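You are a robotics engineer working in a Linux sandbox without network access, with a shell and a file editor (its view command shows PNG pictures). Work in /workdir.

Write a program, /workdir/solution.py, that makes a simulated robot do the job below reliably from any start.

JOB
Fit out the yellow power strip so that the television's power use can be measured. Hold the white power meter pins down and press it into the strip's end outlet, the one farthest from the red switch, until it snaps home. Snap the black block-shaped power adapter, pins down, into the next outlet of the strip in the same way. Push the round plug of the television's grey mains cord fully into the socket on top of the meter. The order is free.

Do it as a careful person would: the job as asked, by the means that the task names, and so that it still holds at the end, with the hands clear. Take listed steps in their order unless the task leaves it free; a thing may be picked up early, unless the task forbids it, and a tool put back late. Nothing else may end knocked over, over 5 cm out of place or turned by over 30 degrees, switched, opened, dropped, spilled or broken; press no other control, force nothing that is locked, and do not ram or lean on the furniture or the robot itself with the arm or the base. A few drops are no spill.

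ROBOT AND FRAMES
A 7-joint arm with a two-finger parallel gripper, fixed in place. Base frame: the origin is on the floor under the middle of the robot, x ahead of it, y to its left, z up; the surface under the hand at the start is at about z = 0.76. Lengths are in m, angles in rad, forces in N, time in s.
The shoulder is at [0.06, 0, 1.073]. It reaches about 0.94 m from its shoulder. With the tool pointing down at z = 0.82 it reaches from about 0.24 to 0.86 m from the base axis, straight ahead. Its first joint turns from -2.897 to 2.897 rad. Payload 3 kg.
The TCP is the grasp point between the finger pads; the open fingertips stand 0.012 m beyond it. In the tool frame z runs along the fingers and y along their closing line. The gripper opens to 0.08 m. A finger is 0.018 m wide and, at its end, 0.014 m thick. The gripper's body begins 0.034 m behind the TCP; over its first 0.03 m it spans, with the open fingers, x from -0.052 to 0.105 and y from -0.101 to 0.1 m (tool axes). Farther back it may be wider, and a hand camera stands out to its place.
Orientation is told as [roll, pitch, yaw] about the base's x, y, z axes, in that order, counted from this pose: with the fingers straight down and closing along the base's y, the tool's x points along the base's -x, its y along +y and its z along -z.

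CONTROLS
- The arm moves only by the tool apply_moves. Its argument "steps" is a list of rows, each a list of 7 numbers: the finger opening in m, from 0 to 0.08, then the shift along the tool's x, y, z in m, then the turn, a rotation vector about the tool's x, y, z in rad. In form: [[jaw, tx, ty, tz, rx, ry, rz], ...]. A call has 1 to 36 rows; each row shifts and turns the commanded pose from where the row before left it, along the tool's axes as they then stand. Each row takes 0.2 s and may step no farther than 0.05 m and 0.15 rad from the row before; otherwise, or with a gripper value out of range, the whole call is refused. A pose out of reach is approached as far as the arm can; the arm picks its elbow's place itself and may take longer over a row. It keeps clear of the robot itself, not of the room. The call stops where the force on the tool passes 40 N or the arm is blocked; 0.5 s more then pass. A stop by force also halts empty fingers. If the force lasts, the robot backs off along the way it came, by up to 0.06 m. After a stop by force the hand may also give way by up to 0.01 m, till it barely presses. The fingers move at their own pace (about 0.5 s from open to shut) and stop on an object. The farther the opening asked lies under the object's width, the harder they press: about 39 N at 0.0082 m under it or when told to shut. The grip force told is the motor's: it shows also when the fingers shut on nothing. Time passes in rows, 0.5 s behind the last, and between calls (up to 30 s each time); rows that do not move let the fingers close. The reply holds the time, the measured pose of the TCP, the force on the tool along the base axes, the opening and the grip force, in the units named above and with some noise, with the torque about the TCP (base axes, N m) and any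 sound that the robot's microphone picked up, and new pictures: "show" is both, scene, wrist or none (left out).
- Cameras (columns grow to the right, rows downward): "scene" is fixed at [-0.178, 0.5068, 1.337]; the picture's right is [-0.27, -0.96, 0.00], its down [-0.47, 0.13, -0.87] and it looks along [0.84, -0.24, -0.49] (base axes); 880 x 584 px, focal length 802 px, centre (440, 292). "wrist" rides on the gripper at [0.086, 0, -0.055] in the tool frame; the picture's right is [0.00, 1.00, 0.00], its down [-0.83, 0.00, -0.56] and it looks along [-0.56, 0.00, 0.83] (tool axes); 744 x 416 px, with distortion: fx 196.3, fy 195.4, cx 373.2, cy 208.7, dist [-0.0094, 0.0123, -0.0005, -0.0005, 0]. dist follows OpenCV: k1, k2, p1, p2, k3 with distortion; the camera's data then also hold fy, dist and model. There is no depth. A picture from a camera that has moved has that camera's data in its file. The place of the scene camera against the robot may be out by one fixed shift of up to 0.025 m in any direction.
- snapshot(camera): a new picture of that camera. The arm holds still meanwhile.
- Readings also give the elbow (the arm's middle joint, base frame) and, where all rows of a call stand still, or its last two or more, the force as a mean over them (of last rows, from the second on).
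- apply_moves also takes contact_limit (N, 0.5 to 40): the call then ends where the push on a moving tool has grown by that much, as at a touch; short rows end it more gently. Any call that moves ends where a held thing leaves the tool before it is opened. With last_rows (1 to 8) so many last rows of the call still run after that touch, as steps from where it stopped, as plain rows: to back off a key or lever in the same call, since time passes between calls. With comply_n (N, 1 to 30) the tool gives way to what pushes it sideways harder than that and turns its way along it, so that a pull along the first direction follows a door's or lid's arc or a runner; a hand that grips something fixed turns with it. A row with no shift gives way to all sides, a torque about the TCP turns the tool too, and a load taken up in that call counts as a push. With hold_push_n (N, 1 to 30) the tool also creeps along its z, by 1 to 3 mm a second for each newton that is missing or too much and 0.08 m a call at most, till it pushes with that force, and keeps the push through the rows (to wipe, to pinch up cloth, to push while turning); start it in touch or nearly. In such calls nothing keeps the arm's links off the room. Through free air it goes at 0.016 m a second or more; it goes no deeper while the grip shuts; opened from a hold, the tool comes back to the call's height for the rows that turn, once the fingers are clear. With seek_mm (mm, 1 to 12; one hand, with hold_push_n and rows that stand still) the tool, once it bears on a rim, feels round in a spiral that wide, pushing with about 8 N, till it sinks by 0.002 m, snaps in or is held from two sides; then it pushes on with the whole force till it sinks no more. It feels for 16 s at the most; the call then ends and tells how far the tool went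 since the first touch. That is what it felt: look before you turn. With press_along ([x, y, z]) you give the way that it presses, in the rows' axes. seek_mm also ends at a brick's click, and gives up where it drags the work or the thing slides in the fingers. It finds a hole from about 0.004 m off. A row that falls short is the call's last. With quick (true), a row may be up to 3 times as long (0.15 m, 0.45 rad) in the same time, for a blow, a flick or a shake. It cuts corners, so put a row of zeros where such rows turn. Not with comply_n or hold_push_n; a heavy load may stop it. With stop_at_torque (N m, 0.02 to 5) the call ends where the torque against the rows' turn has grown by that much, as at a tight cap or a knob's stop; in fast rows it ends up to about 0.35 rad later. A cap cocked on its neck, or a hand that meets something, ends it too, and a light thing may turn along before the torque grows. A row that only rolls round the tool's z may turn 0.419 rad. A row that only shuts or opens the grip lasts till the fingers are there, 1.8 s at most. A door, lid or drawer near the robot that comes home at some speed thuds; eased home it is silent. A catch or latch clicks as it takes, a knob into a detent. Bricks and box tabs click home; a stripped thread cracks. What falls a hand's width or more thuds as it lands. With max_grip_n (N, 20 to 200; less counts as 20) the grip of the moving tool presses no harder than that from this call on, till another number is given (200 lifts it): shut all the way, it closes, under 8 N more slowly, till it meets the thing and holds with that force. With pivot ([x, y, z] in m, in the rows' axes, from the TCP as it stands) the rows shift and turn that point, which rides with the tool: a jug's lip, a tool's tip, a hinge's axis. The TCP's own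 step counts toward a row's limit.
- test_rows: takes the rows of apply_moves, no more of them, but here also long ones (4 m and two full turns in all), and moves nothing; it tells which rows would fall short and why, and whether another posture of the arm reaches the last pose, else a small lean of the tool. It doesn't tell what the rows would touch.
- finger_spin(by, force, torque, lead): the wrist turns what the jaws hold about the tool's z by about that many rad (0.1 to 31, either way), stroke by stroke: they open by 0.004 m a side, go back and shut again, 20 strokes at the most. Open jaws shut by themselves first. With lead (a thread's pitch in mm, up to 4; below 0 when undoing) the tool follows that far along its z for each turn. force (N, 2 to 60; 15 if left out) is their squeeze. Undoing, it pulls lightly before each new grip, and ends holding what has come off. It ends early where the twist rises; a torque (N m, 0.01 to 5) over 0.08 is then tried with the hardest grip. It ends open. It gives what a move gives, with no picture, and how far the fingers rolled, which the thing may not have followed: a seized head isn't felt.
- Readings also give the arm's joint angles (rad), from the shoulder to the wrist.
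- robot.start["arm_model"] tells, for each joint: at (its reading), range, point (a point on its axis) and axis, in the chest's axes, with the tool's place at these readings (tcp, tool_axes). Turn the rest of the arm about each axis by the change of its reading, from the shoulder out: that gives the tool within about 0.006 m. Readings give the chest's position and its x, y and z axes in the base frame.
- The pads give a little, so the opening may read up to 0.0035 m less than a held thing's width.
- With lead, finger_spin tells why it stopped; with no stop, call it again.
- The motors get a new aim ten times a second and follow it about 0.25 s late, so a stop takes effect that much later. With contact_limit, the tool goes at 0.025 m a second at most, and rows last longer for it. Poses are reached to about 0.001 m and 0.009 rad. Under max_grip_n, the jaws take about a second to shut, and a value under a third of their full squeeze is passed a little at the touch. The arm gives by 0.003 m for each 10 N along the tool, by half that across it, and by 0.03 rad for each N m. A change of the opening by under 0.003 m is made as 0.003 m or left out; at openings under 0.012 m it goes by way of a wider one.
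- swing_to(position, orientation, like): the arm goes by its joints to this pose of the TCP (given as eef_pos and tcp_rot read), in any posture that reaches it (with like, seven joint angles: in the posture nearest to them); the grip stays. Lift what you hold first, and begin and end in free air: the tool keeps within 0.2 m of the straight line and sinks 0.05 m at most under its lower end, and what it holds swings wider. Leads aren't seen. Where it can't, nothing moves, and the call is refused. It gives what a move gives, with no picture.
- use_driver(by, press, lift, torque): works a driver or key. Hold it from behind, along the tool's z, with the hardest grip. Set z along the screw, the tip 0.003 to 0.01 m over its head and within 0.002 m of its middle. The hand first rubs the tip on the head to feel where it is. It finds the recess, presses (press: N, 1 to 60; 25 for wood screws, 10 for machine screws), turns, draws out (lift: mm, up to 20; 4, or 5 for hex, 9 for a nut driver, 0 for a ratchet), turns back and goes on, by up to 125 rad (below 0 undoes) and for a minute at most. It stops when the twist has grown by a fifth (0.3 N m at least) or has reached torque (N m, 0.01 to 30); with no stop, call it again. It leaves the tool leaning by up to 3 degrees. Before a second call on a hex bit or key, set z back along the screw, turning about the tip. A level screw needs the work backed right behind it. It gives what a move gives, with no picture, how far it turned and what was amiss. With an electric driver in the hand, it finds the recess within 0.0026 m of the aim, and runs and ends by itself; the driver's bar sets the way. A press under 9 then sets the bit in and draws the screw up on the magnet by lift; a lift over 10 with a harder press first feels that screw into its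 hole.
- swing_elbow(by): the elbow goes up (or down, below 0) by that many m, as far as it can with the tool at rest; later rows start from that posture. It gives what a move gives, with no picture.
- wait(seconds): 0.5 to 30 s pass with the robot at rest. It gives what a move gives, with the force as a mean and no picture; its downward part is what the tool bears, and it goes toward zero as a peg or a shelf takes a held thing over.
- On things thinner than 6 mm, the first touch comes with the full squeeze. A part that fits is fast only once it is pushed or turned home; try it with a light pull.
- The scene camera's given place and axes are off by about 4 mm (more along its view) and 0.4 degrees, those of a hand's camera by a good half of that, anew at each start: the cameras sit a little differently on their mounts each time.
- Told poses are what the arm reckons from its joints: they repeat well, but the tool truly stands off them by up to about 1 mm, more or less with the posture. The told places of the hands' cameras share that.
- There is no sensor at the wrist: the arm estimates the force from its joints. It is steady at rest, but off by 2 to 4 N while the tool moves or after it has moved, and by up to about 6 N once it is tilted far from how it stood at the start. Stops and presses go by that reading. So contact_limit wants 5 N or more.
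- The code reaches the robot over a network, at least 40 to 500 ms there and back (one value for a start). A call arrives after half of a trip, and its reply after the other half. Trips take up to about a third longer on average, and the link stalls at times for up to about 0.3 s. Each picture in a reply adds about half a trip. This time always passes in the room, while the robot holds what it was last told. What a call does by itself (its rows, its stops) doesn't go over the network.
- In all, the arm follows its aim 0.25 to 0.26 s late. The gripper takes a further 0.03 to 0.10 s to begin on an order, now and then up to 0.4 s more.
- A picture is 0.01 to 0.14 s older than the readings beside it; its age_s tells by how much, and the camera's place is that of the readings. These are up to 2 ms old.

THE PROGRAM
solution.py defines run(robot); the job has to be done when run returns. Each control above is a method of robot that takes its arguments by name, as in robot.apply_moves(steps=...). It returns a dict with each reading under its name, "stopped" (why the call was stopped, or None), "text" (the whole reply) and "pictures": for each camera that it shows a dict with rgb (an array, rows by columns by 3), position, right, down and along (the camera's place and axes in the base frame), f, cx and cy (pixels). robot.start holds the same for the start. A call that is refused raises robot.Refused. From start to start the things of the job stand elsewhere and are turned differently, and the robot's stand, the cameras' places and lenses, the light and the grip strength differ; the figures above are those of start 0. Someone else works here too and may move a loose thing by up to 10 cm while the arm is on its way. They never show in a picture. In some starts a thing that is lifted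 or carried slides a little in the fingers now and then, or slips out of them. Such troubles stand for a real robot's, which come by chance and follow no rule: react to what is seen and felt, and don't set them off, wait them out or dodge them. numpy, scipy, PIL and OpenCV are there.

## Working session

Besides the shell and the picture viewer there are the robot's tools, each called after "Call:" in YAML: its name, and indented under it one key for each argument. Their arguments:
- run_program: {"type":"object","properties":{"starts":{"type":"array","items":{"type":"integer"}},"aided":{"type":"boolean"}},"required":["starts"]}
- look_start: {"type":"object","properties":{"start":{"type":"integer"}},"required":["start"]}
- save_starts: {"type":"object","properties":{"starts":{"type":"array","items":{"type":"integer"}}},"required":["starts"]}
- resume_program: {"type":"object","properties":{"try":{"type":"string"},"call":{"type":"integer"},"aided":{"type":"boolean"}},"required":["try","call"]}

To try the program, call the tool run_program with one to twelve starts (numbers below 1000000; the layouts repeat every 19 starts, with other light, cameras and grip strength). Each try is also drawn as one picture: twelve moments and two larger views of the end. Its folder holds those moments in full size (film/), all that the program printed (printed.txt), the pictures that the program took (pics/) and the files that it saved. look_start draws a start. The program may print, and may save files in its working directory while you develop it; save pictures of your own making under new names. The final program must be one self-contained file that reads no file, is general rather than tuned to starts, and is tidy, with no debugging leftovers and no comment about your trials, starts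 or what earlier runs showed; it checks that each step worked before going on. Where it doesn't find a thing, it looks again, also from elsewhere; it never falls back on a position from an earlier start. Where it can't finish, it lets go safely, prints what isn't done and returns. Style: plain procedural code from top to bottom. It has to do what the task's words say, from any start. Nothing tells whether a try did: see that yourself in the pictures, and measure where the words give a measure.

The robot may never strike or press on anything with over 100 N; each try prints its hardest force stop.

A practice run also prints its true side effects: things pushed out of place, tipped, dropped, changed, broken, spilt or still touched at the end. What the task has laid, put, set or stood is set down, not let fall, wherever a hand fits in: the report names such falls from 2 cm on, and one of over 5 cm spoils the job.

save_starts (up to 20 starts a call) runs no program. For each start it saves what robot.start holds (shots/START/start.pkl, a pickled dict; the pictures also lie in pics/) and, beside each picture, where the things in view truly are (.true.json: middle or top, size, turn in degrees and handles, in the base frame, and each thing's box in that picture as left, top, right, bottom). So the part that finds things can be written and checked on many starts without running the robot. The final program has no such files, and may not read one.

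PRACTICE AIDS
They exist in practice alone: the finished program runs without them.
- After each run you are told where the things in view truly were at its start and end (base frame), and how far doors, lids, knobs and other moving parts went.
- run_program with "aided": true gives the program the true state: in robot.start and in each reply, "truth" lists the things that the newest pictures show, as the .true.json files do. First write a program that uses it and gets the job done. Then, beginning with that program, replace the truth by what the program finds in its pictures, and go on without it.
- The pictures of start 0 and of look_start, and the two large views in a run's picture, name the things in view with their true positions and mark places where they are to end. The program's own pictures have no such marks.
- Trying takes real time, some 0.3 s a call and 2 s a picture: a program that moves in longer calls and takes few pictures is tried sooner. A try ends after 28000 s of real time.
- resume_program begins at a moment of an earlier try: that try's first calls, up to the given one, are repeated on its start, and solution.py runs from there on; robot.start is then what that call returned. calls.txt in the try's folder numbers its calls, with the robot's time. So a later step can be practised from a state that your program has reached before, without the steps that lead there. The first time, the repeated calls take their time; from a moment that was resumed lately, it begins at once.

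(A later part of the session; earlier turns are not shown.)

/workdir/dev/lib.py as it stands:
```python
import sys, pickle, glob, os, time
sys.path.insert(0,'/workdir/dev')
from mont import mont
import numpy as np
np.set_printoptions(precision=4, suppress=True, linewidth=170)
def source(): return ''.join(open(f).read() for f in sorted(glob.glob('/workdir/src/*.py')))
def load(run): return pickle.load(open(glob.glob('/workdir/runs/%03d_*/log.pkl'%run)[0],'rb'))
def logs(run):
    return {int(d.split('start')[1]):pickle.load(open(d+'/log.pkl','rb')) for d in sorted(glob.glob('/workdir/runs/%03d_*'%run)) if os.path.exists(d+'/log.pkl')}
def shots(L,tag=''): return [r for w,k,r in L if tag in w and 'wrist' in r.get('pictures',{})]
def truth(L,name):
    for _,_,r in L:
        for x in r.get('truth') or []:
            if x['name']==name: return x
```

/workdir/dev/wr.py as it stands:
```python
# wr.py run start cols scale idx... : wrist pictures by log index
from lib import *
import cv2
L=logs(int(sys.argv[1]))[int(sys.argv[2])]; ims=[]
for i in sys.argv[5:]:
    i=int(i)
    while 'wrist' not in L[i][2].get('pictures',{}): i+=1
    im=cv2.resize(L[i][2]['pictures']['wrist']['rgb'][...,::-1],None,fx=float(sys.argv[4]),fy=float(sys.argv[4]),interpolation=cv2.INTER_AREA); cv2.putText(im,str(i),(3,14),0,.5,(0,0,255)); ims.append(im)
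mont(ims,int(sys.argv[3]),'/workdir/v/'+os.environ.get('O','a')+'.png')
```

View /workdir/runs/021_start4/film.png

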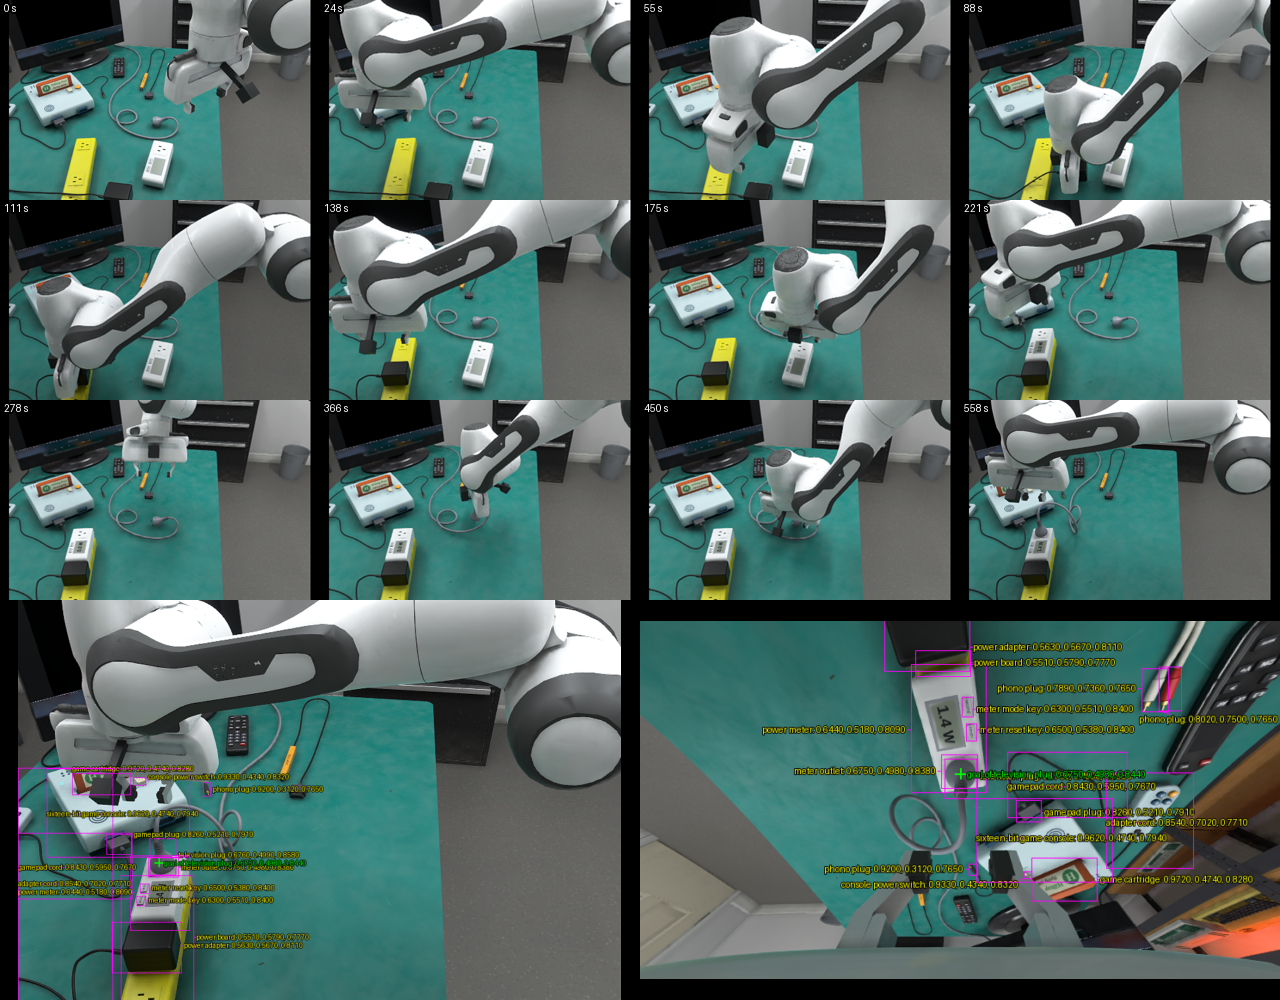

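```bash
cd /workdir; grep -n -A22 'socket \[ 0.6' runs/021_start4/moves.txt | tail -3 >/dev/null; tail -32 runs/021_start4/moves.txt | cut -c1-260; grep '##' runs/021_start5/moves.txt | grep 'unmoved\|take' | cut -c1-120
```

```text
273 ease_off<press_home<advance<plug_in {} n1 | t518 p[0.6783, 0.4975, 0.8863] r[ 3.6 -5.6  8.8] F[-1.2, 2.9, 9.9] op0.0109 q[ 0.86  0.97 -0.3   1.1   0.3   0.99  0.39]  
274 ease_off<press_home<advance<plug_in {} n1 | t519 p[0.6782, 0.4973, 0.8863] r[ 3.6 -5.5  8.8] F[-1.2, 4.6, 5.7] op0.0109 q[ 0.86  0.97 -0.3   1.1   0.3   0.99  0.39]  
275 ease_off<press_home<advance<plug_in {} n1 | t520 p[0.6782, 0.4972, 0.8863] r[ 3.6 -5.4  8.8] F[-1.4, 4.2, 5.8] op0.0109 q[ 0.86  0.97 -0.3   1.1   0.3   0.99  0.39]  
276 lower<press_home<advance<plug_in {'contact_limit': 38} n11 | t523 p[0.6781, 0.4978, 0.8835] r[ 3.7 -5.9  8.6] F[-10.8, -3.2, 33.5] op0.0109 q[ 0.86  0.98 -0.3   1.11  0.3   0.97  0.4 ]  
277 press_home<advance<plug_in {} n2 | t524 p[0.6782, 0.4978, 0.8835] r[ 3.7 -5.9  8.6] F[-10.5, -3.1, 33.5] op0.0109 q[ 0.86  0.98 -0.3   1.11  0.3   0.97  0.4 ]  
   ## press 38  1.9 [-10.5, -3.1, 33.5]
278 ease_off<press_home<advance<plug_in {} n1 | t525 p[0.6782, 0.4979, 0.8834] r[ 3.7 -5.9  8.6] F[-10.4, -3.0, 33.4] op0.0109 q[ 0.86  0.98 -0.3   1.11  0.3   0.97  0.4 ]  
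279 ease_off<press_home<advance<plug_in {} n1 | t526 p[0.6781, 0.4976, 0.8835] r[ 3.9 -6.   8.5] F[-3.6, 2.9, 18.6] op0.0109 q[ 0.86  0.97 -0.3   1.12  0.3   0.97  0.4 ]  
280 ease_off<press_home<advance<plug_in {} n1 | t527 p[0.6781, 0.4975, 0.8834] r[ 3.9 -5.9  8.5] F[-3.7, 2.5, 18.7] op0.0109 q[ 0.86  0.97 -0.29  1.12  0.3   0.97  0.4 ]  
281 ease_off<press_home<advance<plug_in {} n1 | t528 p[0.6777, 0.497, 0.8835] r[ 3.9 -5.6  8.5] F[-2.4, 4.2, 12.1] op0.0109 q[ 0.86  0.97 -0.29  1.12  0.3   0.97  0.39]  
282 ease_off<press_home<advance<plug_in {} n1 | t529 p[0.6777, 0.497, 0.8835] r[ 3.9 -5.6  8.5] F[-2.4, 3.7, 11.2] op0.0109 q[ 0.86  0.97 -0.29  1.12  0.3   0.97  0.4 ]  
283 ease_off<press_home<advance<plug_in {} n1 | t530 p[0.6775, 0.4968, 0.8835] r[ 3.9 -5.5  8.5] F[-1.2, 4.4, 6.7] op0.0109 q[ 0.86  0.97 -0.29  1.12  0.3   0.97  0.4 ]  
284 ease_off<press_home<advance<plug_in {} n1 | t531 p[0.6775, 0.4967, 0.8835] r[ 3.9 -5.4  8.4] F[-1.5, 4.2, 6.9] op0.0109 q[ 0.86  0.97 -0.29  1.12  0.3   0.98  0.4 ]  
285 set_jaw<let_go<advance<plug_in {} n4 | t533 p[0.6773, 0.4968, 0.8836] r[ 3.8 -5.5  8.5] F[-3.4, 0.8, 2.8] op0.035 q[ 0.86  0.97 -0.29  1.12  0.3   0.97  0.4 ]  snap
286 move<let_go<advance<plug_in {} n4 | t535 p[0.6778, 0.4954, 0.9596] r[ 3.4 -5.2  8.5] F[-2.6, 1.2, 0.0] op0.035 q[ 0.85  0.89 -0.3   1.06  0.26  1.12  0.42]  
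287 move<travel<look<look_round<is_seated {} n2 | t536 p[0.6775, 0.4947, 1.0105] r[ 3.4 -5.2  8.5] F[-0.2, 0.8, 1.0] op0.035 q[ 0.84  0.85 -0.3   0.99  0.25  1.22  0.43]  
288 travel<look<look_round<is_seated<advance<plug_in {} n0 | t541 p[0.676, 0.4979, 1.0105] r[   0.     0.3 -163.5] F[-3.2, -1.3, 0.9] op0.035 q[ 0.64  1.04  0.13  0.6  -0.11  1.5  -2.72]  
289 move<travel<look<look_round<is_seated {} n1 | t542 p[0.6745, 0.4981, 0.976] r[  -0.1   -0.4 -163.5] F[-2.7, -0.6, 1.3] op0.035 q[ 0.67  1.01  0.03  0.74 -0.02  1.4  -2.74]  
290 look<look_round<is_seated<advance {'show': 'wrist'} n1 | t543 p[0.6745, 0.4984, 0.9739] r[  -0.1   -0.4 -163.5] F[-0.9, -0.4, 1.2] op0.035 q[ 0.67  1.01  0.03  0.74 -0.02  1.4  -2.74]  
291 move<travel<look<look_round<is_seated {} n1 | t544 p[0.6752, 0.4986, 1.0107] r[  -0.1   -0.2 -163.5] F[-1.9, 0.8, 0.7] op0.035 q[ 0.67  1.09  0.03  0.52 -0.02  1.54 -2.74]  
292 travel<look<look_round<is_seated<advance<plug_in {} n0 | t548 p[0.6754, 0.4982, 1.0103] r[ 0.1  0.  76.2] F[-1.7, -1.2, 1.6] op0.035 q[ 0.73  1.06 -0.15  0.56  0.13  1.52 -0.68]  
293 move<travel<look<look_round<is_seated {} n1 | t549 p[0.6758, 0.4976, 0.9761] r[ 0.  -0.2 76.8] F[-3.0, 0.4, 1.7] op0.035 q[ 0.74  1.01 -0.15  0.75  0.13  1.38 -0.7 ]  
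294 look<look_round<is_seated<advance {'show': 'wrist'} n1 | t550 p[0.6757, 0.4981, 0.9744] r[ 0.  -0.1 76.7] F[-1.8, -1.4, 1.8] op0.035 q[ 0.74  1.01 -0.15  0.75  0.13  1.38 -0.7 ]  
295 move<travel<look<look_round<is_seated {} n1 | t551 p[0.6757, 0.4989, 1.011] r[ 0.  -0.2 76.7] F[-1.9, -0.7, 1.3] op0.035 q[ 0.73  1.07 -0.14  0.55  0.12  1.52 -0.69]  
296 travel<look<look_round<is_seated<advance<plug_in {} n0 | t555 p[0.6754, 0.4982, 1.0104] r[ -0.1  -0.2 -43.8] F[-2.1, -0.1, 1.3] op0.035 q[ 0.71  1.07 -0.09  0.55  0.08  1.53  1.43]  
297 move<travel<look<look_round<is_seated {} n1 | t556 p[0.6747, 0.4983, 0.9744] r[  0.3   0.3 -43.2] F[-2.2, 0.7, 0.5] op0.035 q[ 0.72  1.   -0.09  0.78  0.08  1.37  1.41]  
298 look<look_round<is_seated<advance {'show': 'wrist'} n1 | t557 p[0.6749, 0.4982, 0.9743] r[  0.3   0.3 -43.2] F[-2.4, 0.6, 0.8] op0.035 q[ 0.72  1.   -0.09  0.78  0.08  1.37  1.41]  
   ## seated television plug 0.82
   ## depth [0.4 1.  1.5 0.9 0.2 1.2]
   ## The adapter is plugged in.
   ## The power meter is plugged in.
   ## The television plug is plugged in.
   ## take adapter yaw 45.0 lean 0 theta 0 crowd 0
   ## unmoved 0.98 [  0.   0.  -0. -12.  -0.  -1.]
   ## unmoved 1.0 [ 0. -0.  1. 16. -4.  2.]
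   ## take power meter yaw 128.0 lean 15 theta 0 crowd 0
   ## unmoved 0.98 [ 1. -0.  0. -8.  1. -0.]
   ## unmoved 0.96 [ 0. -0. -0. -7. 19. -1.]
   ## take television plug yaw 19.0 lean 38 theta 10 crowd 6
   ## unmoved 0.64 [-0.  0.  0.  7. -0.  5.]
   ## unmoved 0.31 [ -3.  -0.  -1. -64.  11.  -6.]
   ## take television plug yaw 10.0 lean 38 theta 10 crowd 2
   ## unmoved 0.32 [-4.  2. -0.  3. 13. -4.]
   ## take television plug yaw 26.0 lean 38 theta 10 crowd 0
   ## unmoved 0.5 [ -2.  -0.   0.  17. -22.  -4.]
   ## unmoved 0.32 [ 2.  1. -0. 18. -8.  7.]
   ## take television plug yaw 18.0 lean 38 theta 10 crowd 3
   ## unmoved 0.37 [ -3.  -1.   1.  -5. -33.   8.]
   ## take television plug yaw 21.0 lean 38 theta 10 crowd 5
   ## unmoved 0.44 [ -1.  -1.   1. -16. -35.   3.]
   ## unmoved 0.31 [  1.  -0.   1.  -1. -14.  -6.]
   ## take television plug yaw 17.0 lean 38 theta 10 crowd 3
   ## unmoved 0.4 [ -3.  -1.   0.   1. -19.  -3.]
   ## take television plug yaw -154.0 lean 48 theta 0 crowd 0
   ## unmoved 0.83 [-0. -0. -0. -3.  8. -5.]
   ## unmoved 0.78 [ 0. -0. -0. -1. -5.  6.]
```

```bash
cd /workdir; grep -n 'look<check_unmoved' runs/021_start5/moves.txt | cut -d' ' -f1 | cut -d: -f2 | tr '\n' ' '; echo; grep 'look<approach' runs/021_start2/moves.txt | cut -d' ' -f1 | tr '\n' ' '; cat dev/t4.py
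```

```text
43 45 99 101 221 223 267 304 306 344 381 383 421 458 460 
45 48 98 184 187 265 321 377 from lib import *
exec(source())
def setup(L):
    class R: start=L[0][2]
    begin(R)
def cal(L,verbose=True):
    setup(L); t=truth(L,'right board outlet'); g=frame(t['centre'])@turn('z',-33)
    obs=[]
    for r in shots(L,'cal')+shots(L,'adapter')+shots(L,'plug')[:0]:
        v=view_of(r)
        for o in (END_OUTLET,NEXT_OUTLET):
            px=find_slots(v,g@o)
            if px is not None: obs.append((v,o,px))
    def res(z):
        state.mount=nudge(z[:6]); S=g@nudge([*z[6:9],0,0,z[9]])
        return np.concatenate([(project(v,place(S@o,PINS))-px).ravel() for v,o,px in obs])
    o=least_squares(res,np.zeros(10),x_scale=0.01,loss='soft_l1',f_scale=0.3); z=o.x; e=res(z)
    S=g@nudge([*z[6:9],0,0,z[9]]); sd=np.sqrt(np.diag(inv(o.jac.T@o.jac)))*e.std()
    if verbose: print(len(obs),'t',(z[:3]*1e3).round(1),'r',np.degrees(z[3:6]).round(2),S[:3,3],t['centre'],round(heading(S[:3,0]),2),'rms %.2f max %.2f'%(e.std(),abs(e).max()),(sd[[0,1,2,8]]*1e3).round(2))
    return S
def draw(v,pose,thing,half=None,scale=3):
    px=np.vstack([project(v,place(pose,p)) for p in thing.parts]); c=(px.min(0)+px.max(0))/2; h=half or max((px.max(0)-px.min(0)).max()*0.75,20)
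    k=150/h; M=np.array([[k,0,150-k*c[0]],[0,k,150-k*c[1]]])
    im=cv2.warpAffine(v.rgb[...,::-1],M,(300,300),flags=cv2.INTER_CUBIC).clip(0,255); im=(255*(im/255)**0.75).astype(np.uint8)
    pts,n=outline(v,pose,thing.parts)
    if len(pts):
        for q in project(v,place(pose,pts))@M[:,:2].T+M[:,2]: cv2.circle(im,(int(round(q[0])),int(round(q[1]))),1,(0,0,255),-1)
    return im
if __name__=='__main__':
    A=logs(13); ims=[]
    for s,L in A.items():
        p=L[0][2]['pictures']['wrist']; print(s,p['f'],p['dist'],p['rgb'].shape)
        cal(L)
        if s in(0,1):
            v=view_of(shots(L,'survey')[0]); im=v.rgb[...,::-1].astype(np.uint8).copy()
            cv2.drawContours(im,cv2.findContours(v.hidden,cv2.RETR_LIST,1)[0],-1,(0,0,255),1); ims.append(cv2.resize(im[250:,100:420],None,fx=2,fy=2))
    mont(ims,2,'../v/a.png')
```

```bash
cd /workdir/dev; python3 wr.py 21 5 2 1 221 223 267 306; O=b python3 wr.py 21 2 2 1 98 265 321 377
```

```text
(no output)
```

View /workdir/v/a.png

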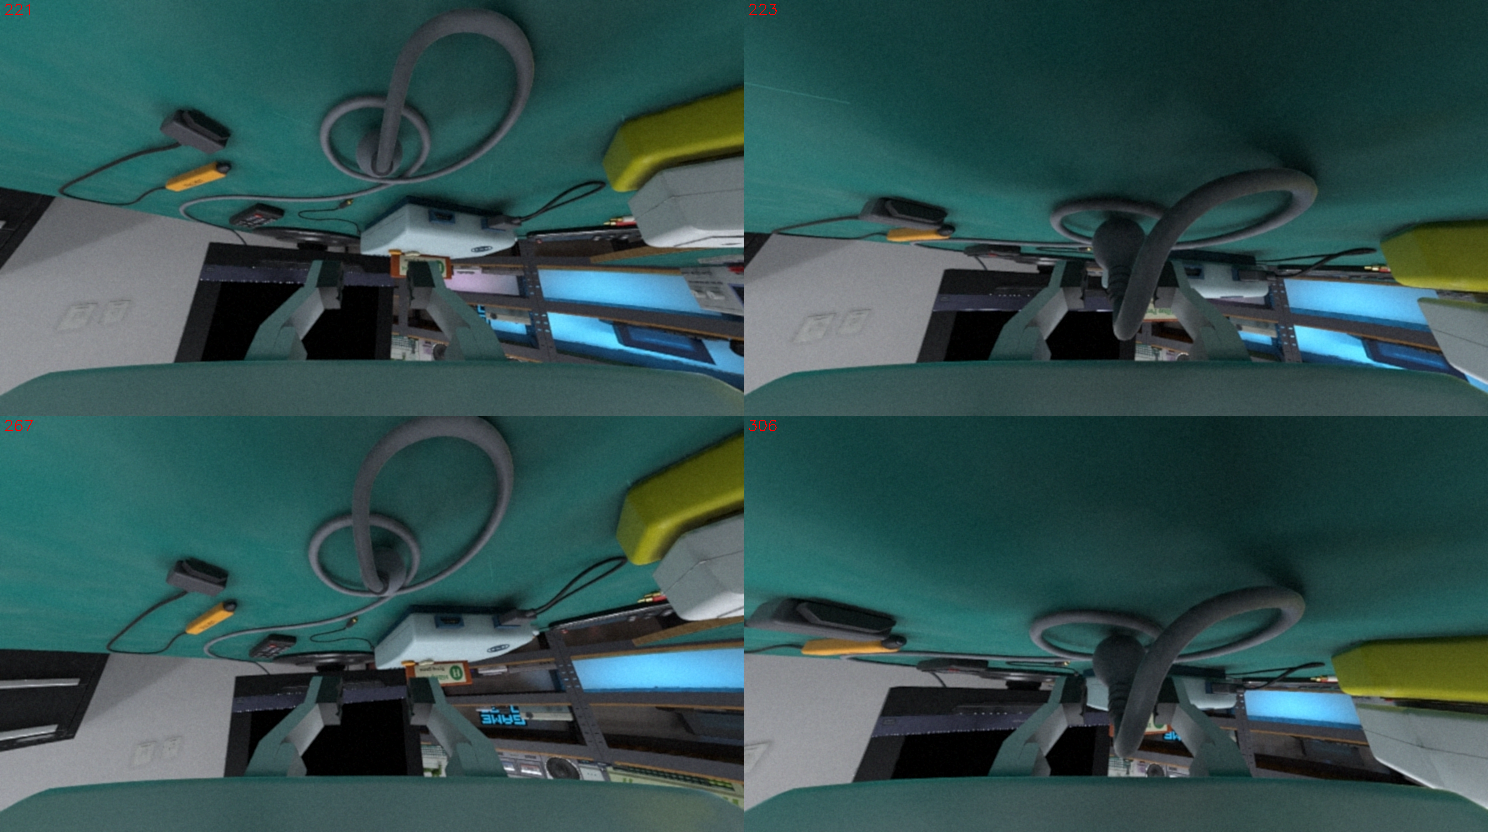

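View /workdir/v/b.png

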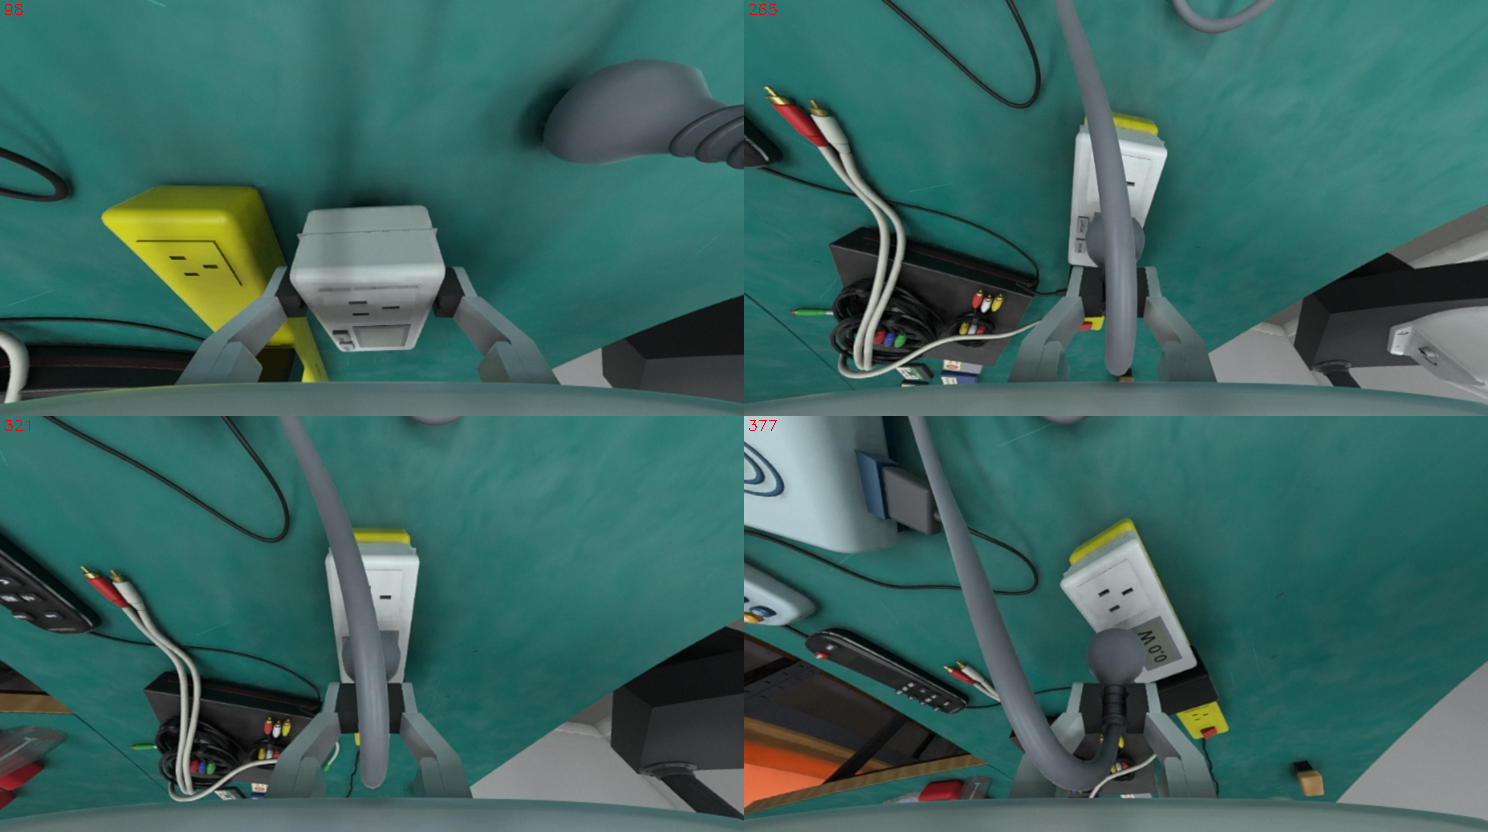

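```bash
cd /workdir; for s in 2 3 4 5; do grep -A1 '## seated' runs/021_start$s/moves.txt | grep -v '^--' | paste - - | sed 's/  */ /g'; done; grep -B6 -A4 -m1 '## stand' runs/021_start4/moves.txt | cut -c1-250; grep 'side view' runs/021_start5/moves.txt | head -8; grep -B3 -A12 'tip up 47' runs/021_start2/moves.txt | cut -c1-200
```

```text
 ## seated adapter 0.82	 ## depth [-0.4 0.4 0.2 0.7 1.5 -0. ]
 ## seated power meter 0.92	 ## depth [ 1.3 0.3 0.6 -0.7 -0.4 0.1]
 ## seated television plug 0.84	 ## depth [ 0.5 1.6 0.3 -2.4 0.9 2.2]
 ## seated adapter 0.76	 ## depth [-2.5 0. 1. 1.5 4.5 0.2]
 ## seated power meter 0.93	 ## depth [ 0.8 -1.2 1. -0.6 -0.3 -0.2]
 ## seated television plug 0.83	 ## depth [-0.4 1.8 0.6 -2.2 -0.3 -3.4]
 ## seated adapter 0.8	 ## depth [0.5 0.1 0.1 0.8 0.1 0. ]
 ## seated power meter 0.93	 ## depth [ 1.4 1.2 0.8 0.5 -0.2 -0. ]
 ## seated television plug 0.82	 ## depth [0.4 1. 1.5 0.9 0.2 1.2]
 ## seated adapter 0.76	 ## depth [-2.7 0.3 1.5 1.7 6.6 -0. ]
 ## seated power meter 0.94	 ## depth [ 0.8 1. 0.8 0.7 -0.3 -0.2]
 ## seated television plug 0.86	 ## depth [-0.2 2.2 0.2 0.5 -0.5 -0.9]
   ## unmoved 0.41 [ -3.  -1.  -2. -29.  56.  -4.]
177 set_jaw<take<advance<plug_in {} n4 | t331 p[0.6222, 0.2239, 0.7954] r[  0.6 -33.5  46.9] F[-2.7, 1.3, 3.1] op0.0106 q[ 0.26  0.61  0.2   2.03  1.74  0.13 -2.13]  
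   ## transport [0, 15, 14, 13, 12, 11, 11, 11, 11, 11, 11, 11, 12, 12, 12, 13, 13, 13]
178 transport<set_down<straighten<advance<plug_in {} n18 | t335 p[0.6414, 0.2465, 0.8315] r[-0.2 30.2 50.1] F[-3.2, 0.5, 1.1] op0.0106 q[ 0.84  0.93 -0.52  1.37  0.18  1.41 -0.55]  
179 move<carry<transport<set_down<straighten {} n1 | t336 p[0.6405, 0.2457, 0.8282] r[ 0.4 30.2 49.9] F[-2.8, -1.0, 0.4] op0.0106 q[ 0.83  0.94 -0.52  1.37  0.19  1.41 -0.55]  
180 move<set_down<straighten<advance<plug_in {'contact_limit': 20} n12 | t339 p[0.6433, 0.2485, 0.8212] r[-0.3 29.5 50.2] F[-3.4, -1.5, 2.6] op0.0106 q[ 0.83  0.95 -0.51  1.36  0.18  1.38 -0.54] stopped in row 11: the force on the tool changed by as 
   ## stand [-3.4, -1.5, 2.6] 0.6
181 move<straighten<advance<plug_in {} n11 | t342 p[0.6436, 0.2484, 0.8215] r[-0.1  0.  50.4] F[-1.9, 0.2, 1.5] op0.0106 q[ 0.8   0.66 -0.42  1.87  0.4   0.69 -0.73]  
182 move<carry<straighten<advance<plug_in {} n2 | t344 p[0.6441, 0.2483, 0.8408] r[-0.1  0.1 50.4] F[-3.6, 0.3, 1.5] op0.0106 q[ 0.81  0.63 -0.44  1.87  0.38  0.72 -0.72]  
183 look<straighten<advance<plug_in {'show': 'wrist'} n1 | t344 p[0.6442, 0.2482, 0.8406] r[-0.1  0.1 50.4] F[-3.6, 0.3, 1.5] op0.0106 q[ 0.81  0.63 -0.44  1.87  0.38  0.72 -0.72]  
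   ## held 0.85 [-0.7 -0.  -2.5 -1.7 16.3  0.2]
   ## side view 5.7 100 30 1
   ## side view 4.1 60 30 1
   ## side view 4.1 160 15 10
   ## side view 4.0 200 15 9
   ## side view 5.5 200 0 11
   ## side view 4.2 100 30 3
   ## side view 2.0 140 0 25
   ## side view 0.4 300 30 11
   ## inspect power meter 0.95 [0.59  0.409 0.795] 47 0.0
   ## signs [ 3.59 -0.32 -0.87]
   ## depth [  15.2 -105.5  -15.7   47.3   -0.6   -1.7]
   ## tip up 47
150 move<travel<tip_up<advance<plug_in {} n1 | t250 p[0.5905, 0.4089, 0.9597] r[ -0.1  -0.1 -45.3] F[-0.4, 0.7, 1.1] op0.0 q[ 0.66  0.48 -0.    1.7   0.    0.97  1.45]  
151 travel<tip_up<advance<plug_in {} n0 | t253 p[0.594, 0.374, 0.9597] r[ 0.2 -0.1 55.5] F[0.3, 0.1, 0.7] op0.0 q[ 0.58  0.42  0.03  1.78 -0.01  0.94 -0.35]  
152 move<travel<tip_up<advance<plug_in {} n2 | t254 p[0.5934, 0.3751, 0.9043] r[-0.3  0.2 56. ] F[0.9, -1.6, 1.8] op0.0 q[ 0.58  0.51  0.03  1.81 -0.03  0.83 -0.34]  
153 look<check_unmoved<tip_up<advance {'show': 'wrist'} n1 | t255 p[0.5931, 0.375, 0.9035] r[-0.3  0.2 56. ] F[0.9, -1.2, 0.4] op0.0 q[ 0.58  0.51  0.03  1.81 -0.03  0.83 -0.34]  
   ## unmoved 1.0 [ 0.  0.  0. 28. -4.  3.]
154 move<<genexpr><tip_up<advance<plug_in {'contact_limit': 8} n8 | t258 p[0.5943, 0.3746, 0.8335] r[ 0.2  0.2 55.5] F[0.3, -0.9, 0.8] op0.0 q[ 0.58  0.63  0.04  1.8  -0.03  0.71 -0.34]  
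155 move<<genexpr><tip_up<advance<plug_in {'contact_limit': 8} n4 | t260 p[0.6151, 0.4069, 0.8387] r[ 0.1 -0.6 55.6] F[-1.0, -0.3, 6.4] op0.0 q[ 0.6   0.71  0.04  1.65 -0.03  0.78 -0.32]  
156 move<<genexpr><tip_up<advance<plug_in {'contact_limit': 8} n1 | t261 p[0.6158, 0.4075, 0.8384] r[-0.4 -0.3 55.7] F[-1.7, -0.1, 13.9] op0.0 q[ 0.6   0.72  0.04  1.64 -0.04  0.78 -0.32]  
157 move<<genexpr><tip_up<advance<plug_in {'contact_limit': 8} n1 | t262 p[0.6155, 0.4066, 0.8383] r[ 0.1 -0.3 56. ] F[-3.2, 0.6, 18.8] op0.0 q[ 0.6   0.72  0.04  1.64 -0.04  0.78 -0.33]  
158 move<<genexpr><tip_up<advance<plug_in {'contact_limit': 8} n6 | t264 p[0.6303, 0.4278, 0.8334] r[-0.1 -0.1 55.6] F[-1.9, 0.3, 1.4] op0.0 q[ 0.61  0.8   0.04  1.51 -0.04  0.84 -0.3 ] stopped in row
   ## Starting afresh: the fingers met something while tipping the meter.
159 move<put_back<plug_in {} n4 | t265 p[0.63, 0.4267, 0.9115] r[ 0.  -0.1 55.5] F[0.5, -1.2, 0.5] op0.0 q[ 0.6   0.67  0.05  1.5  -0.04  0.96 -0.3 ]  
```

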